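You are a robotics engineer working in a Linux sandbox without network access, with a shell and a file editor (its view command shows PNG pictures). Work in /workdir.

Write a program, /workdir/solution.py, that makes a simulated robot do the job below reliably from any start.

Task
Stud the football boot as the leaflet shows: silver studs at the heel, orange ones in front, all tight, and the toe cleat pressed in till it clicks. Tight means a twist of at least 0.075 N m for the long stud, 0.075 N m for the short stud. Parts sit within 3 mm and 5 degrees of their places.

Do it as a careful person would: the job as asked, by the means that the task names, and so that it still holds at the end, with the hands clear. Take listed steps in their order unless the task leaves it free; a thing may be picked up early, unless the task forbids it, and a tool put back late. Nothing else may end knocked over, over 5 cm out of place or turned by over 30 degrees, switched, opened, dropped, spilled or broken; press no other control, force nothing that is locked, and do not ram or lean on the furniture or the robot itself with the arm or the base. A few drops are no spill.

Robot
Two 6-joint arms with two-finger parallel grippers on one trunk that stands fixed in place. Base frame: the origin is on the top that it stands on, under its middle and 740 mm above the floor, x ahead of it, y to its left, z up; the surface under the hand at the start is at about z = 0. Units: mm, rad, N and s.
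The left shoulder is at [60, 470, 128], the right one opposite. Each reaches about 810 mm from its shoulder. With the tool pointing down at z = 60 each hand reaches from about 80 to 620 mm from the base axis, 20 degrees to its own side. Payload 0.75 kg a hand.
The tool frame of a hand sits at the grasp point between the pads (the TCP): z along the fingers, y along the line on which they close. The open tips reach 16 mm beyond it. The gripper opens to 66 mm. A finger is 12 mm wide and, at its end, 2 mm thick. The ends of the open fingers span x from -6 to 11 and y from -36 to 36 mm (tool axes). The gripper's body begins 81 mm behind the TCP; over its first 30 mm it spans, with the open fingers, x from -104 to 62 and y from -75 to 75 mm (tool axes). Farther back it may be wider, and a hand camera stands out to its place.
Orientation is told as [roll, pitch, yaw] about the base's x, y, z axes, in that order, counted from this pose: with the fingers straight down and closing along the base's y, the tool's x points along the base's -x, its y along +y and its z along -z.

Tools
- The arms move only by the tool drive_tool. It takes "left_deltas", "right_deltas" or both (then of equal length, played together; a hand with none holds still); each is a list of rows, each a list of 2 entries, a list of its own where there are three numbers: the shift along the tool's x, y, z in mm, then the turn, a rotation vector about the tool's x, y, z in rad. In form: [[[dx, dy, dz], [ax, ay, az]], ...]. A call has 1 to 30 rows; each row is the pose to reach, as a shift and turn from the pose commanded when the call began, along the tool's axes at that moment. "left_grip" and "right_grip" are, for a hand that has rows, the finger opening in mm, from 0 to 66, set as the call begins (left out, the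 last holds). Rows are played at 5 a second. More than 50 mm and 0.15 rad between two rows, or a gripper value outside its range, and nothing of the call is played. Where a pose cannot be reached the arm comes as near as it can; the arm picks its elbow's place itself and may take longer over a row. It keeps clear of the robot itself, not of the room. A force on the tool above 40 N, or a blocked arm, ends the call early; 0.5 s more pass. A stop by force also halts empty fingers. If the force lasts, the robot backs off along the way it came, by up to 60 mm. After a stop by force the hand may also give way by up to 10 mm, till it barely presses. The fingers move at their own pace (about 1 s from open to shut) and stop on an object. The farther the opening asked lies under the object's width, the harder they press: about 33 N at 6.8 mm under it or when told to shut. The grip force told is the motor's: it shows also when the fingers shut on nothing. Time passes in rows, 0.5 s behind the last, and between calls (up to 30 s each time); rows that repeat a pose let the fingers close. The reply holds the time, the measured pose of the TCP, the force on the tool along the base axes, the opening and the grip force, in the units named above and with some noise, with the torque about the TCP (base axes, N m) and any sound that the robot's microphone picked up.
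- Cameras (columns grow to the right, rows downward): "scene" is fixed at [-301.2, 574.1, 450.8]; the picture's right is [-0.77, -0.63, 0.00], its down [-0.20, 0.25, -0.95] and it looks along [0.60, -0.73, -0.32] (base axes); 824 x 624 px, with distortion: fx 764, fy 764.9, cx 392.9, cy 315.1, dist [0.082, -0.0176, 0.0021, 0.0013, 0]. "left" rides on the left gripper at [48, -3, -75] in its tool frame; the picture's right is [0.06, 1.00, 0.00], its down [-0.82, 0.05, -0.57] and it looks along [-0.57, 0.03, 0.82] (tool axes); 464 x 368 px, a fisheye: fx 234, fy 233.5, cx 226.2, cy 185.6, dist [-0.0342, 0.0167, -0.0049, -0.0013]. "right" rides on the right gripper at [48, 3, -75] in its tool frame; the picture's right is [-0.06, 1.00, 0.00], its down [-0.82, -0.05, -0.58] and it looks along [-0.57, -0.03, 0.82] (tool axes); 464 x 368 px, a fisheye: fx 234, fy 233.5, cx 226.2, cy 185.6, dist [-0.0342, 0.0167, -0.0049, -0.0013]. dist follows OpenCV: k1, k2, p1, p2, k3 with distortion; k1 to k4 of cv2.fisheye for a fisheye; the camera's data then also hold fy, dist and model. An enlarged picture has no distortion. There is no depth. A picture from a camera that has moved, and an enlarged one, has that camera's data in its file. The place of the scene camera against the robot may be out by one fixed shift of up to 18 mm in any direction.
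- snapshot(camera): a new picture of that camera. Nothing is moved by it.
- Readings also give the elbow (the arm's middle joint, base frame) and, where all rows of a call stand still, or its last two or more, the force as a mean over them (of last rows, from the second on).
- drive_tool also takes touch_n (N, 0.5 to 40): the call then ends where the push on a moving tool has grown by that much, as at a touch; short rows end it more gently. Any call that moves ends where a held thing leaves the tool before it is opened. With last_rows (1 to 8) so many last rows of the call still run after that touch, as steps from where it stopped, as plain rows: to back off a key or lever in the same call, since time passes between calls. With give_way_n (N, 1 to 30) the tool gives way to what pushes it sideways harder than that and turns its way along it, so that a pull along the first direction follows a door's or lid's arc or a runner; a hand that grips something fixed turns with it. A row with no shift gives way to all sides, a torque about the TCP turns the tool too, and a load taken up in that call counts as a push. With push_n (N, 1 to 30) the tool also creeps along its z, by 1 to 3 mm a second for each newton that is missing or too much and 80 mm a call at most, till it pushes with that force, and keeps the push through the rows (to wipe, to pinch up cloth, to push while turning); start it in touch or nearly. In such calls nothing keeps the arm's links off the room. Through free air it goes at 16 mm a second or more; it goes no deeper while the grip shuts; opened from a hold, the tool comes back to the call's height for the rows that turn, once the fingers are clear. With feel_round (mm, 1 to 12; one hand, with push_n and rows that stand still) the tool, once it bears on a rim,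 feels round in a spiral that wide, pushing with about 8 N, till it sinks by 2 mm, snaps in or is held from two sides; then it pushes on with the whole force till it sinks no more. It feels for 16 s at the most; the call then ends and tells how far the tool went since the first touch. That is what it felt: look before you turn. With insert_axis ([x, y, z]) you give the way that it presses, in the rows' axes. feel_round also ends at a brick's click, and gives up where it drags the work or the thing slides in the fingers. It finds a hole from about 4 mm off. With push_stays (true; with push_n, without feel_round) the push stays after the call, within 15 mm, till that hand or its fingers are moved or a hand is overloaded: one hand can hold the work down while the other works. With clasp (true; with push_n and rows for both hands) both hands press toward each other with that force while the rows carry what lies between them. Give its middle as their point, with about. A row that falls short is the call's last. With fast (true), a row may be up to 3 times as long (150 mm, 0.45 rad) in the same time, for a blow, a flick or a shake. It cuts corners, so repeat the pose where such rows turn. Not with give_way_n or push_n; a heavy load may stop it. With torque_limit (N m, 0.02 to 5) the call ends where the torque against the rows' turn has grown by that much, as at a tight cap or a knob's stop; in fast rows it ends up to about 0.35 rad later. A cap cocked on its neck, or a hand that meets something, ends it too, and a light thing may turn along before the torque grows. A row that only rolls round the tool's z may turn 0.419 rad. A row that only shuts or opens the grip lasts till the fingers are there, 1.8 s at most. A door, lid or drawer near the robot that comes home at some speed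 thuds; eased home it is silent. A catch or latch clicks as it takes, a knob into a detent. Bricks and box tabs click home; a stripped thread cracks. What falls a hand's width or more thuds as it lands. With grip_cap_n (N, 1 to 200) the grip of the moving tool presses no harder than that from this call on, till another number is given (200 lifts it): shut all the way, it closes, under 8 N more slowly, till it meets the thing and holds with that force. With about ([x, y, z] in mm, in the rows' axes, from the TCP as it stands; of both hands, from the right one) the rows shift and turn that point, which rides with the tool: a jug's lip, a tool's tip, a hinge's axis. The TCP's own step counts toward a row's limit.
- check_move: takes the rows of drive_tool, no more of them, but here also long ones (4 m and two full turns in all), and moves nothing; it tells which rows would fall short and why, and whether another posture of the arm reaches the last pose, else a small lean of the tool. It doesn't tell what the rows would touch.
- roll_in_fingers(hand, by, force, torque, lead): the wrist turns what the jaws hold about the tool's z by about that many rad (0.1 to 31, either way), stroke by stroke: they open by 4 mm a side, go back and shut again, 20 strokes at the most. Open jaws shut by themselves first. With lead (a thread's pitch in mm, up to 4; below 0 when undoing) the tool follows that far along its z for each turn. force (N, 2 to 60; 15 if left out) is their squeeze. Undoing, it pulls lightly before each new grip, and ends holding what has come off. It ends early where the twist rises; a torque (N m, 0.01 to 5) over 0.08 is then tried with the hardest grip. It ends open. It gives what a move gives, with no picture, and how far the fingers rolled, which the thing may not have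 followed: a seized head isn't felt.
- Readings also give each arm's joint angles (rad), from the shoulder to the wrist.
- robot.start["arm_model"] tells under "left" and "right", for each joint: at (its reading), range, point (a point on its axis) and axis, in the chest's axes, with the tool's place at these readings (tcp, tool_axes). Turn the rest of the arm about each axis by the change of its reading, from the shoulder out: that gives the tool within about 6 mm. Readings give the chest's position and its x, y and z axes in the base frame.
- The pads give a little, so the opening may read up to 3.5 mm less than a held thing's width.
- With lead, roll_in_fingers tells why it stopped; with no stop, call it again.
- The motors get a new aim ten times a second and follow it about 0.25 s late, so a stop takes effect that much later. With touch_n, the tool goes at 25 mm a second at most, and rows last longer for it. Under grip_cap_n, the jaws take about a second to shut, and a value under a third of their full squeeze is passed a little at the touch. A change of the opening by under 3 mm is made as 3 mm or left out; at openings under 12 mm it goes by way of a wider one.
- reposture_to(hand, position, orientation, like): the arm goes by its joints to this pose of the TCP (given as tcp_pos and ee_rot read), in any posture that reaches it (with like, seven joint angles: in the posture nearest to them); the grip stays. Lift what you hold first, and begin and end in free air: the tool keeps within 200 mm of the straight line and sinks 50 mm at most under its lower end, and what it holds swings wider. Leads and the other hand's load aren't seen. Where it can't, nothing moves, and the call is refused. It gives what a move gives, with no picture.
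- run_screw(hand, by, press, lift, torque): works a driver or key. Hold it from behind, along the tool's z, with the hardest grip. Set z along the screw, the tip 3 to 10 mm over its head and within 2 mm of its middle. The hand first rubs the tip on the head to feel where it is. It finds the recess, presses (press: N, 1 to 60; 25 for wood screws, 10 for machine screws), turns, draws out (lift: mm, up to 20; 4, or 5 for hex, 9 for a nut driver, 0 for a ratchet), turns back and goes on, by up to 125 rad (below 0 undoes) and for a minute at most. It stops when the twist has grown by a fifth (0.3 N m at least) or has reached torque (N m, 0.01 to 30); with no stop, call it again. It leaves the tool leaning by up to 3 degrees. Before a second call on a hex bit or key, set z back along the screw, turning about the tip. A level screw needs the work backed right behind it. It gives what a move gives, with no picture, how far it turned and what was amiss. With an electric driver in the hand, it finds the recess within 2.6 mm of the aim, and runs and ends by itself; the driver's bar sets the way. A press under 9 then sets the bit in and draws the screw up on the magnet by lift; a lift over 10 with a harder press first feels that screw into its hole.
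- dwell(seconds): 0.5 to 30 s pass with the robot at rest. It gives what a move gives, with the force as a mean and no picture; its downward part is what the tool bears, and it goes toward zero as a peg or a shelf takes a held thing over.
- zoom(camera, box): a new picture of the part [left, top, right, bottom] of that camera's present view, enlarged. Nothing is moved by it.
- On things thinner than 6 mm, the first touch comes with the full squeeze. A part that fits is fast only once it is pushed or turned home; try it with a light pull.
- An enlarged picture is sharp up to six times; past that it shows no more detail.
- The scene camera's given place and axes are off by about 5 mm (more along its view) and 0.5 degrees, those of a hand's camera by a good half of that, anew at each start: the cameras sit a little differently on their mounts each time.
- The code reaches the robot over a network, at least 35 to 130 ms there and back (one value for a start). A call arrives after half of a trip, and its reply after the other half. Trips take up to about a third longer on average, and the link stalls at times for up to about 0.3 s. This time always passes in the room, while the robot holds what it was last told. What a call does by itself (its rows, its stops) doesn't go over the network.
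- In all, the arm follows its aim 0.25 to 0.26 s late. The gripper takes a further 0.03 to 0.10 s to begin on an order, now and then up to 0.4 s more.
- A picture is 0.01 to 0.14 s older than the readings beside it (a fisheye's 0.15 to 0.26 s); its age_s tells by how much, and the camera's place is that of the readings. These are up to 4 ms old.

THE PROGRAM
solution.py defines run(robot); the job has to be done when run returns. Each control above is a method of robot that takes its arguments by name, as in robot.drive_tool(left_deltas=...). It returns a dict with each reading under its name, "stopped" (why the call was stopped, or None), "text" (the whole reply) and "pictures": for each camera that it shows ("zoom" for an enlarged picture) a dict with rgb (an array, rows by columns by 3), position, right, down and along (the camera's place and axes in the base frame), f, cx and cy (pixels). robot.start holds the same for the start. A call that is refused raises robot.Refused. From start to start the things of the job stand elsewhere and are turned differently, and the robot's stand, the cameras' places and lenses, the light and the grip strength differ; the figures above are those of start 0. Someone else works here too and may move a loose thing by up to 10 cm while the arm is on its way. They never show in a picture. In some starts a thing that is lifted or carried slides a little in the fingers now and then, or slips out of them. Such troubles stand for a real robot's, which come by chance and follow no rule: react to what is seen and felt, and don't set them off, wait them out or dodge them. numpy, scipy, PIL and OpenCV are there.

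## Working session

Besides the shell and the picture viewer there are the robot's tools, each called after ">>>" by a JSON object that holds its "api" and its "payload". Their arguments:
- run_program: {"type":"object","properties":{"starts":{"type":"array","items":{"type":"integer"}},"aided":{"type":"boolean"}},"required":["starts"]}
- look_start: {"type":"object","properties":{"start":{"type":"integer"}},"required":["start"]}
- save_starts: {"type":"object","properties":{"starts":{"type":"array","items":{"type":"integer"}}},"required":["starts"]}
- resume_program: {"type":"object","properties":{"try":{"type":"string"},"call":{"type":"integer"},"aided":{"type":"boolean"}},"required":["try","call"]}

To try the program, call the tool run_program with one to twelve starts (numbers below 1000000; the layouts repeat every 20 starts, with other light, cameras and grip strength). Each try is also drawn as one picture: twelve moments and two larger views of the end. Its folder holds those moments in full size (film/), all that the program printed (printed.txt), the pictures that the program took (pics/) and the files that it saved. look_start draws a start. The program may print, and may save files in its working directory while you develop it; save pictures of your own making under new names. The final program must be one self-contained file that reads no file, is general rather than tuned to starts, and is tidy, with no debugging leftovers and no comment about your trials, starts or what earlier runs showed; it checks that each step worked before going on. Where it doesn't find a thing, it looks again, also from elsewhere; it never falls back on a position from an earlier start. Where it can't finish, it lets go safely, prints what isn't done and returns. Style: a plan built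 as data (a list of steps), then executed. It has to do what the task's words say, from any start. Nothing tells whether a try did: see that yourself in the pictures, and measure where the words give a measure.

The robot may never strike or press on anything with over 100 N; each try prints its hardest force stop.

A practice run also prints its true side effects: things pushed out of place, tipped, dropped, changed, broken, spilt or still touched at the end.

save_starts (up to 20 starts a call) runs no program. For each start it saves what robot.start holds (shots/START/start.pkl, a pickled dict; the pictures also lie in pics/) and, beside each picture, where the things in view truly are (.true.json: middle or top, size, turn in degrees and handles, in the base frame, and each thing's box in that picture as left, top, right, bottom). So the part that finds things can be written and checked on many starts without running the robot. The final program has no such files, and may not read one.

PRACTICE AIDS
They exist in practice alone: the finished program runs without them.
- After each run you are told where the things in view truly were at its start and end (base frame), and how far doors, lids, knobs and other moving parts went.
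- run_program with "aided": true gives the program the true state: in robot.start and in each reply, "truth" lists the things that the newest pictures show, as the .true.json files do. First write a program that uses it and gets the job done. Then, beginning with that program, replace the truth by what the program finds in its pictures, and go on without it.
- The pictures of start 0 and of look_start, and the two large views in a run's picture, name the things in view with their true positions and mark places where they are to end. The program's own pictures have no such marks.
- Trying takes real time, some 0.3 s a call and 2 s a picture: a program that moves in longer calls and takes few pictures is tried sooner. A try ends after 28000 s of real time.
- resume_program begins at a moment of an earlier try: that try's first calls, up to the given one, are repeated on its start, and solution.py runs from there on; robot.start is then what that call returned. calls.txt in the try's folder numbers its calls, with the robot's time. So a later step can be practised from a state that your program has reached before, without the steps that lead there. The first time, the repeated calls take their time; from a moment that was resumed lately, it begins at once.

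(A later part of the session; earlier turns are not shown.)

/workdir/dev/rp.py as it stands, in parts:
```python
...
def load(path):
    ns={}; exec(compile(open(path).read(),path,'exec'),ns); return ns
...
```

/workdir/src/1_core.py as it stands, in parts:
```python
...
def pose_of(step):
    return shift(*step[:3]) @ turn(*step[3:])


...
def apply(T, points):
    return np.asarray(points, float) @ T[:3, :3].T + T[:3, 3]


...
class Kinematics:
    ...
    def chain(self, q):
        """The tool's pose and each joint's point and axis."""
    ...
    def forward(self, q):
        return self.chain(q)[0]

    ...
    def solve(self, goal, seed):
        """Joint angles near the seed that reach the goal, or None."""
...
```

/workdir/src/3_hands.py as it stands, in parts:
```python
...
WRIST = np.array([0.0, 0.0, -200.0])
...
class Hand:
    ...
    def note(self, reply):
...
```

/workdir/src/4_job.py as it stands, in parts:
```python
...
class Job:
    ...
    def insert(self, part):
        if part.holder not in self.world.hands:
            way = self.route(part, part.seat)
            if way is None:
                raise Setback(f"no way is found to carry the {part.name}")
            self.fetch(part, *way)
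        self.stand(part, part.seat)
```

```bash
cd /workdir && cat > dev/b4.py <<'EOF'
import sys,pickle,glob; sys.path.insert(0,'/workdir/dev')
import numpy as np
ns={}; exec(compile(''.join(open(f).read() for f in sorted(glob.glob('/workdir/src/*.py'))),'all','exec'),ns); globals().update(ns)
np.set_printoptions(precision=2,suppress=True,linewidth=200)
class R: pass
def extract(run):
    log,_=pickle.load(open(f'/workdir/runs/{run}/log.pkl','rb'))
    r=R(); r.start=log[0][2]; H={s:Hand(r,s) for s in('left','right')}
    C={s:H[s].aim for s in H}; out=[]
    for i,(n,k,rep) in enumerate(log[1:],1):
        if 'left_tcp_pos' not in rep or n in('snapshot','zoom'): continue
        for s,h in H.items():
            q0=h.q.copy(); h.note(rep)
            rows=k.get(s+'_deltas')
            if rows is None and n=='drive_tool': continue
            if n!='drive_tool' or rep['stopped'] or 'push_n' in k:
                C[s]=h.arm.forward(h.q); continue
            qs=[h.arm.solve(C[s],q0)]
            for row in rows: qs.append(h.arm.solve(C[s]@pose_of(np.ravel(row)),qs[-1] if qs[-1] is not None else q0))
            C[s]=C[s]@pose_of(np.ravel(rows[-1]))
            if any(q is None for q in qs): continue
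            out.append((i,s,q0,h.q.copy(),np.array(qs),h,rep[s+'_gripper_force']))
    return out
if __name__=='__main__':
    import matplotlib; matplotlib.use('Agg'); import matplotlib.pyplot as plt
EOF
python -c "import matplotlib" ; cat > /tmp/d.py <<'EOF'
import sys; sys.path.insert(0,'/workdir/dev')
from b4 import *
for run in ('016_start0',):
  for i,s,q0,q,qs,h,g in extract(run):
    if s=='right' or i<45:
        _,pts,_=h.arm.chain(q); r=np.linalg.norm((apply(h.arm.forward(q),WRIST)-h.shoulder)[:2]); re=np.linalg.norm((pts[2]-h.shoulder)[:2])
        print(i,s[0],'r %3.0f re %3.0f'%(r,re),'moved',np.round(1e3*(q-q0))[1:3],'q-peak',np.round(1e3*(q-qs[-2])) if len(qs)>2 else '','q-last',np.round(1e3*(q-qs[-1]))[1:3])
EOF
python /tmp/d.py
```

```text
7 r r 272 re  26 moved [-466.  761.] q-peak [-11.  18.  -2.  16.   2.  -6.] q-last [3. 6.]
8 l r 475 re 202 moved [ 177. -218.] q-peak [ -0. -16.  11.  -3.  -4.  -2.] q-last [-1.  3.]
10 l r 257 re  41 moved [-858. 1192.] q-peak [-2. 11. -4.  3.  0.  6.] q-last [-4.  4.]
12 l r 269 re  31 moved [33. 74.] q-peak [ -6. -19.  -3.   1.   1.   7.] q-last [-4.  5.]
14 l r 267 re  13 moved [ 60. 293.] q-peak [  0. -17.  -7.  -1.   3.   1.] q-last [-2.  1.]
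16 l r 266 re  20 moved [108. 135.] q-peak [  3. -16. -12.  -2.   8.  -1.] q-last [-1. -4.]
19 l r 263 re  34 moved [45. 49.] q-peak [ -2. -21.  -7.   6.   8.   3.] q-last [-6.  1.]
20 l r 263 re  35 moved [ 4. -1.] q-peak [ -1. -19.   9.  -2.   2.  -2.] q-last [-4.  1.]
22 l r 263 re  35 moved [0. 0.] q-peak [-3. 13. -0.  4. -6.  5.] q-last [-2. -0.]
23 l r 263 re  35 moved [-0.  0.] q-peak [-1. -3.  0. -1. -2.  1.] q-last [-3.  0.]
24 l r 263 re  37 moved [-235. -463.] q-peak [-1. 11. 12. -2. -6. -3.] q-last [-4.  4.]
26 l r 396 re  96 moved [ 438. -485.] q-peak [  1. -14.   6.  -4.  -1.  -7.] q-last [ 1. -2.]
28 l r 395 re  96 moved [-0. 83.] q-peak [-1. 17. -8. -3.  5.  0.] q-last [2. 0.]
31 l r 394 re  96 moved [ 0. 54.] q-peak [-0. 15. -4. -2.  6. -1.] q-last [-0.  4.]
32 l r 394 re  95 moved [-1.  0.] q-peak [ 1. 14. 14. -2. -0.  3.] q-last [-1.  6.]
33 l r 394 re  95 moved [-1. -5.] q-peak [-1. -2. 10. -2. -1.  1.] q-last [-2.  2.]
34 l r 394 re  96 moved [3. 3.] q-peak [  0. -15.  -4.  -4.   4.  -0.] q-last [0. 4.]
36 l r 394 re  96 moved [ 1. 13.] q-peak [ -0. -16.  -6.   1.   5.   0.] q-last [-1.  2.]
39 l r 394 re  96 moved [ 0. -1.] q-peak [-0. -0.  1. -1.  1. -2.] q-last [-0.  1.]
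40 l r 396 re  96 moved [  -0. -141.] q-peak [ 1. 19. 14. -1. -9.  0.] q-last [4. 6.]
41 l r 393 re  94 moved [-9. 10.] q-peak [ 3. 20. -3. -6. -1.  2.] q-last [5. 6.]
43 l r 393 re  93 moved [-1. 73.] q-peak [ 6. 21. -7. -2.  4.  0.] q-last [6. 1.]
97 r r 282 re  18 moved [ 32. 104.] q-peak [ -2. -16.  -4.   4.   1.   2.] q-last [-1.  4.]
99 r r 280 re   1 moved [ 61. 294.] q-peak [  4. -13. -10.  -5.   6.   6.] q-last [ 1. -2.]
101 r r 279 re  34 moved [108. 131.] q-peak [  6. -14. -10.  -6.   4.   8.] q-last [ 1. -2.]
104 r r 278 re  49 moved [50. 41.] q-peak [  5. -16.  -7.  -5.   5.   5.] q-last [-1.  1.]
105 r r 278 re  49 moved [ 1. -1.] q-peak [  4. -16.  10.  -8.   2.   5.] q-last [-1.  2.]
107 r r 279 re  49 moved [-0. -4.] q-peak [ 6. -0.  5. -8. -2.  9.] q-last [-0. -3.]
108 r r 278 re  49 moved [-1.  1.] q-peak [ 4. -1. -2. -3. -0.  6.] q-last [-1. -2.]
109 r r 279 re  21 moved [-229. -449.] q-peak [  2.  13.  17.  -2. -11.   7.] q-last [-2.  9.]
111 r r 514 re 234 moved [  941. -1330.] q-peak [ -4. -10.  -8.  -6.   7.   4.] q-last [  5. -16.]
113 r r 513 re 218 moved [-80. 283.] q-peak [ -3.  40. -17.  -8.  10.  -0.] q-last [25. -8.]Traceback (most recent call last):
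  File "<string>", line 1, in <module>
    import matplotlib
ModuleNotFoundError: No module named 'matplotlib'
```

```bash
cd /workdir && cat > /tmp/d.py <<'EOF'
import sys; sys.path.insert(0,'/workdir/dev')
from b4 import *
for run in sorted(glob.glob('/workdir/runs/*/log.pkl')):
  run=run.split('/')[-2]
  if run[:3] in ('016','015'): continue
  try: X=extract(run)
  except Exception as e: print(run,'ERR',e); continue
  for i,s,q0,q,qs,h,g in X:
        _,pts,_=h.arm.chain(q); r=np.linalg.norm((apply(h.arm.forward(q),WRIST)-h.shoulder)[:2]); re=np.linalg.norm((pts[2]-h.shoulder)[:2])
        if r>430 and len(qs)>2: print(run,i,s[0],'n',len(qs)-1,'r %3.0f re %3.0f'%(r,re),'moved',np.round(1e3*(q-q0))[1:3],'q-peak',np.round(1e3*(q-qs[-2]))[1:3],'q-last',np.round(1e3*(q-qs[-1]))[1:3])
EOF
python /tmp/d.py | head -70
```

```text
005_start9 ERR too many values to unpack (expected 2)
006_start1 ERR too many values to unpack (expected 2)
006_start3 ERR too many values to unpack (expected 2)
007_start7 ERR too many values to unpack (expected 2)
008_start16 10 l n 8 r 472 re 181 moved [ 401. -533.] q-peak [-2.  7.] q-last [14. -2.]
008_start16 12 l n 10 r 472 re 181 moved [-1.  2.] q-peak [13.  0.] q-last [13.  0.]
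008_start16 14 l n 10 r 472 re 181 moved [-1.  2.] q-peak [12.  2.] q-last [12.  2.]
008_start16 16 l n 9 r 473 re 181 moved [ 1. -1.] q-peak [13.  1.] q-last [13.  1.]
008_start16 18 l n 20 r 473 re 181 moved [ 1. -1.] q-peak [14. -0.] q-last [14. -0.]
008_start16 19 l n 20 r 474 re 182 moved [1. 4.] q-peak [15.  4.] q-last [15.  4.]
008_start16 20 l n 4 r 473 re 181 moved [-2.  5.] q-peak [13.  9.] q-last [13.  9.]
008_start16 22 l n 9 r 473 re 181 moved [ 1. -9.] q-peak [14.  0.] q-last [14.  0.]
008_start16 24 l n 10 r 473 re 182 moved [ 1. -2.] q-peak [15. -1.] q-last [15. -1.]
008_start16 26 l n 12 r 473 re 181 moved [-3. 14.] q-peak [29.  3.] q-last [14. 11.]
008_start16 36 r n 9 r 481 re 198 moved [ 471. -702.] q-peak [  0. -11.] q-last [ 15. -19.]
008_start16 38 r n 10 r 482 re 197 moved [-2. 11.] q-peak [14. -8.] q-last [14. -8.]
008_start16 40 r n 10 r 482 re 197 moved [1. 1.] q-peak [14. -7.] q-last [14. -7.]
008_start16 42 r n 9 r 482 re 197 moved [-0.  3.] q-peak [14. -4.] q-last [14. -4.]
008_start16 44 r n 20 r 482 re 197 moved [ 0. -1.] q-peak [14. -5.] q-last [14. -5.]
008_start16 45 r n 20 r 482 re 197 moved [0. 2.] q-peak [15. -3.] q-last [15. -3.]
008_start16 46 r n 4 r 482 re 197 moved [-1.  1.] q-peak [13. -2.] q-last [13. -2.]
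008_start16 48 r n 9 r 483 re 197 moved [0. 5.] q-peak [14.  3.] q-last [14.  3.]
008_start16 50 r n 10 r 482 re 197 moved [-1. -7.] q-peak [13. -4.] q-last [13. -4.]
008_start16 52 r n 12 r 484 re 198 moved [6. 7.] q-peak [  2. -12.] q-last [17. -4.]
008_start3 10 l n 9 r 479 re 188 moved [ 439. -579.] q-peak [-12.  22.] q-last [ 3. 14.]
008_start3 12 l n 10 r 479 re 188 moved [ 2. -4.] q-peak [5. 9.] q-last [5. 9.]
008_start3 14 l n 10 r 479 re 188 moved [ 0. -1.] q-peak [5. 9.] q-last [5. 9.]
008_start3 16 l n 9 r 479 re 189 moved [ 3. -7.] q-peak [8. 2.] q-last [8. 2.]
008_start3 18 l n 20 r 480 re 190 moved [ 2. -4.] q-peak [10. -2.] q-last [10. -2.]
008_start3 19 l n 20 r 480 re 190 moved [-0.  8.] q-peak [10.  6.] q-last [10.  6.]
008_start3 20 l n 4 r 480 re 190 moved [ 1. -3.] q-peak [11.  2.] q-last [11.  2.]
008_start3 22 l n 9 r 480 re 190 moved [ 0. -8.] q-peak [11. -5.] q-last [11. -5.]
008_start3 24 l n 10 r 480 re 190 moved [0. 1.] q-peak [11. -4.] q-last [11. -4.]
008_start3 26 l n 12 r 481 re 190 moved [1. 6.] q-peak [13. 10.] q-last [12.  3.]
008_start3 36 r n 8 r 476 re 186 moved [ 426. -576.] q-peak [-5.  7.] q-last [10. -1.]
008_start3 38 r n 10 r 475 re 185 moved [-2.  2.] q-peak [8. 1.] q-last [8. 1.]
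008_start3 40 r n 10 r 476 re 185 moved [ 0. -0.] q-peak [8. 1.] q-last [8. 1.]
008_start3 42 r n 9 r 476 re 185 moved [-0.  5.] q-peak [8. 6.] q-last [8. 6.]
008_start3 44 r n 20 r 475 re 185 moved [ 1. -8.] q-peak [ 9. -3.] q-last [ 9. -3.]
008_start3 45 r n 20 r 475 re 185 moved [-0. -5.] q-peak [ 9. -8.] q-last [ 9. -8.]
008_start3 46 r n 4 r 475 re 185 moved [-0.  3.] q-peak [ 9. -5.] q-last [ 9. -5.]
008_start3 48 r n 9 r 475 re 186 moved [ 1. -2.] q-peak [10. -7.] q-last [10. -7.]
008_start3 50 r n 10 r 475 re 185 moved [-1.  5.] q-peak [ 9. -2.] q-last [ 9. -2.]
008_start3 52 r n 12 r 477 re 187 moved [ 8. -8.] q-peak [1. 3.] q-last [16. -5.]
008_start4 10 l n 8 r 477 re 189 moved [ 433. -612.] q-peak [ 12. -17.] q-last [ 27. -25.]
008_start4 12 l n 10 r 478 re 189 moved [-0. 11.] q-peak [ 26. -15.] q-last [ 26. -15.]
008_start4 14 l n 10 r 479 re 189 moved [1. 6.] q-peak [27. -9.] q-last [27. -9.]
008_start4 16 l n 9 r 479 re 189 moved [-1.  6.] q-peak [26. -3.] q-last [26. -3.]
008_start4 18 l n 20 r 478 re 188 moved [-3.  5.] q-peak [23.  2.] q-last [23.  2.]
008_start4 19 l n 20 r 478 re 189 moved [ 1. -9.] q-peak [24. -8.] q-last [24. -8.]
008_start4 20 l n 4 r 478 re 189 moved [-1.  3.] q-peak [24. -5.] q-last [24. -5.]
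008_start4 22 l n 9 r 478 re 188 moved [-0. -1.] q-peak [24. -5.] q-last [24. -5.]
008_start4 24 l n 10 r 478 re 188 moved [-1.  1.] q-peak [23. -4.] q-last [23. -4.]
008_start4 26 l n 12 r 477 re 188 moved [-0.  0.] q-peak [6. 5.] q-last [21. -3.]
008_start4 36 r n 8 r 483 re 196 moved [ 478. -665.] q-peak [-8.  1.] q-last [ 7. -7.]
008_start4 38 r n 10 r 484 re 197 moved [1. 8.] q-peak [7. 0.] q-last [7. 0.]
008_start4 40 r n 10 r 483 re 196 moved [ -0. -10.] q-peak [  7. -10.] q-last [  7. -10.]
008_start4 42 r n 9 r 483 re 196 moved [ 0. -0.] q-peak [  7. -10.] q-last [  7. -10.]
008_start4 44 r n 20 r 483 re 197 moved [ 2. -8.] q-peak [  9. -17.] q-last [  9. -17.]
008_start4 45 r n 20 r 483 re 197 moved [ 1. -0.] q-peak [  9. -18.] q-last [  9. -18.]
008_start4 46 r n 4 r 483 re 197 moved [-1.  2.] q-peak [  9. -16.] q-last [  9. -16.]
008_start4 48 r n 9 r 484 re 197 moved [0. 8.] q-peak [ 9. -8.] q-last [ 9. -8.]
008_start4 50 r n 10 r 484 re 197 moved [-1.  2.] q-peak [ 8. -6.] q-last [ 8. -6.]
008_start4 52 r n 12 r 484 re 197 moved [ 3. -5.] q-peak [-5. -2.] q-last [ 10. -10.]
009_start0 4 l n 10 r 435 re 143 moved [ 254. -384.] q-peak [-15.  10.] q-last [-0.  2.]
011_start0 10 l n 10 r 435 re 144 moved [ 257. -394.] q-peak [-14.   9.] q-last [1. 1.]
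012_start0 10 l n 10 r 433 re 142 moved [ 252. -390.] q-peak [-16.  11.] q-last [-1.  3.]
013_start0 10 r n 10 r 482 re 205 moved [ 558. -855.] q-peak [-3. -6.] q-last [ 12. -14.]
013_start0 98 r n 20 r 447 re 151 moved [  94. -209.] q-peak [-2. -4.] q-last [-7.  7.]
013_start0 99 r n 3 r 448 re 152 moved [ 3. -7.] q-peak [-8. 10.] q-last [7. 2.]
```

```bash
cd /workdir && cat > solution.py <<'EOF'
def run(robot):
    print(list(robot.start))
    S=[[0,0,0],[0,0,0]]
    def show(tag,r):
        t=[x for x in robot.snapshot(camera="left").get("truth",[]) if x["name"] in("long stud","mounted football boot") and x["centre"][2]>50]
        w=[l for l in r["text"].split("\n") if l.strip() and not l.startswith(("left_","right_","chest","time_s","left j","right j","truth"))]
        print(tag,"q7 %.3f"%-r["left_joint angles"][6],"Tz",r["left_wrist_torque"][2],"gap",r["left_finger_gap"],r["left_gripper_force"],[(x["yaw"],x["centre"][2]) for x in t],w)
    show("grip",robot.drive_tool(left_deltas=[S]*3,left_grip=5))
    for k in range(26):
        d=0.02 if k<14 else 0.05
        show(k,robot.drive_tool(left_deltas=[[[0,0,0],[0,0,d]]]*3))
EOF
```

```text
(no output)
```

>>> {"api": "resume_program", "payload": {"try": "016_start0", "call": 91, "aided": true}}

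```text
start 0: the program ran to its end; ended at 164 s after 54 calls; force stops 0; side effects: boot stud2 is still touched; picture: runs/017_start0/film.png
truly, at the start (base frame, mm): mounted football boot middle [220.0, 5.0, 85.0], turned -65.0 degrees; long stud middle [255.0, 240.0, 25.0], turned -90.0 degrees; long stud middle [195.0, 240.0, 25.0], turned -90.0 degrees; short stud middle [270.0, -180.0, 23.0], turned -90.0 degrees; short stud middle [215.0, -180.0, 23.0], turned -90.0 degrees; short stud middle [270.0, -235.0, 23.0], turned -90.0 degrees; short stud middle [215.0, -235.0, 23.0], turned -90.0 degrees; toe cleat middle [160.0, -207.0, 24.0], turned -90.0 degrees; stud kit board middle [225.0, 25.0, 10.0], turned -90.0 degrees; stud leaflet middle [520.0, 25.0, 133.0], turned -90.0 degrees
truly, at the end (base frame, mm): mounted football boot middle [220.0, 6.0, 85.0], turned -65.0 degrees; long stud middle [255.0, 240.0, 25.0], turned -90.0 degrees; long stud middle [198.0, 102.0, 168.0], turned 146.0 degrees; short stud middle [270.0, -180.0, 23.0], turned -90.0 degrees; short stud middle [215.0, -180.0, 23.0], turned -90.0 degrees; short stud middle [270.0, -235.0, 23.0], turned -90.0 degrees; short stud middle [215.0, -235.0, 23.0], turned -90.0 degrees; toe cleat middle [160.0, -208.0, 24.0], turned -90.0 degrees; stud kit board middle [225.0, 25.0, 10.0], turned -90.0 degrees; stud leaflet middle [520.0, 25.0, 133.0], turned -90.0 degrees
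['stopped', 'text', 'time_s', 'left_tcp_pos', 'left_ee_rot', 'left_wrist_force', 'left_wrist_torque', 'left_finger_gap', 'left_gripper_force', 'left_joint angles', 'left_elbow', 'right_tcp_pos', 'right_ee_rot', 'right_wrist_force', 'right_wrist_torque', 'right_finger_gap', 'right_gripper_force', 'right_joint angles', 'right_elbow', "left joints allow a turn about the tool's z of", 'chest position', 'chest axes', 'stopped in row 16 (left hand)', 'truth', 'pictures', 'arm_model']
grip q7 -0.037 Tz 0.12 gap 15.0 33.0 [(-65.0, 85.0), (147.0, 168.0)] []
0 q7 -0.037 Tz 0.23 gap 15.0 33.5 [(-65.0, 85.0), (147.0, 168.0)] []
1 q7 -0.024 Tz 0.27 gap 15.0 32.9 [(-65.0, 85.0), (147.0, 168.0)] []
2 q7 -0.009 Tz 0.32 gap 15.0 33.0 [(-65.0, 85.0), (146.0, 168.0)] []
3 q7 0.014 Tz 0.36 gap 15.3 32.4 [(-65.0, 85.0), (146.0, 168.0)] []
4 q7 0.035 Tz 0.37 gap 15.3 32.7 [(-65.0, 85.0), (146.0, 168.0)] []
5 q7 0.047 Tz 0.4 gap 15.6 33.0 [(-65.0, 85.0), (146.0, 168.0)] []
6 q7 0.075 Tz 0.34 gap 15.6 32.5 [(-65.0, 85.0), (146.0, 168.0)] []
7 q7 0.096 Tz 0.36 gap 15.6 32.8 [(-65.0, 85.0), (146.0, 168.0)] []
8 q7 0.115 Tz 0.34 gap 16.0 33.1 [(-65.0, 85.0), (146.0, 168.0)] []
9 q7 0.133 Tz 0.34 gap 16.0 32.8 [(-65.0, 85.0), (146.0, 168.0)] []
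10 q7 0.159 Tz 0.35 gap 16.0 33.0 [(-65.0, 85.0), (146.0, 168.0)] []
11 q7 0.178 Tz 0.34 gap 16.3 32.9 [(-65.0, 85.0), (146.0, 168.0)] []
12 q7 0.201 Tz 0.33 gap 16.3 32.7 [(-65.0, 85.0), (146.0, 168.0)] []
13 q7 0.222 Tz 0.34 gap 16.3 33.0 [(-65.0, 85.0), (146.0, 168.0)] []
14 q7 0.267 Tz 0.3 gap 16.7 32.8 [(-65.0, 85.0), (146.0, 168.0)] []
15 q7 0.321 Tz 0.28 gap 16.7 33.2 [(-65.0, 85.0), (146.0, 168.0)] []
16 q7 0.377 Tz 0.28 gap 16.7 33.2 [(-65.0, 85.0), (146.0, 168.0)] []
17 q7 0.426 Tz 0.23 gap 17.0 33.6 [(-65.0, 85.0), (146.0, 168.0)] []
18 q7 0.489 Tz -0.04 gap 15.6 32.9 [(-65.0, 85.0), (147.0, 168.0)] []
19 q7 0.539 Tz 0.0 gap 15.3 33.1 [(-65.0, 85.0), (147.0, 168.0)] []
20 q7 0.588 Tz 0.04 gap 15.0 33.0 [(-65.0, 85.0), (147.0, 168.0)] []
21 q7 0.635 Tz 0.06 gap 15.0 32.6 [(-65.0, 85.0), (147.0, 168.0)] []
22 q7 0.689 Tz 0.06 gap 14.6 32.8 [(-65.0, 85.0), (147.0, 168.0)] []
23 q7 0.731 Tz 0.09 gap 14.3 32.9 [(-65.0, 85.0), (146.0, 168.0)] []
24 q7 0.782 Tz 0.16 gap 14.3 32.6 [(-65.0, 85.0), (146.0, 168.0)] []
25 q7 0.834 Tz 0.17 gap 13.9 33.4 [(-65.0, 85.0), (146.0, 168.0)] []
```

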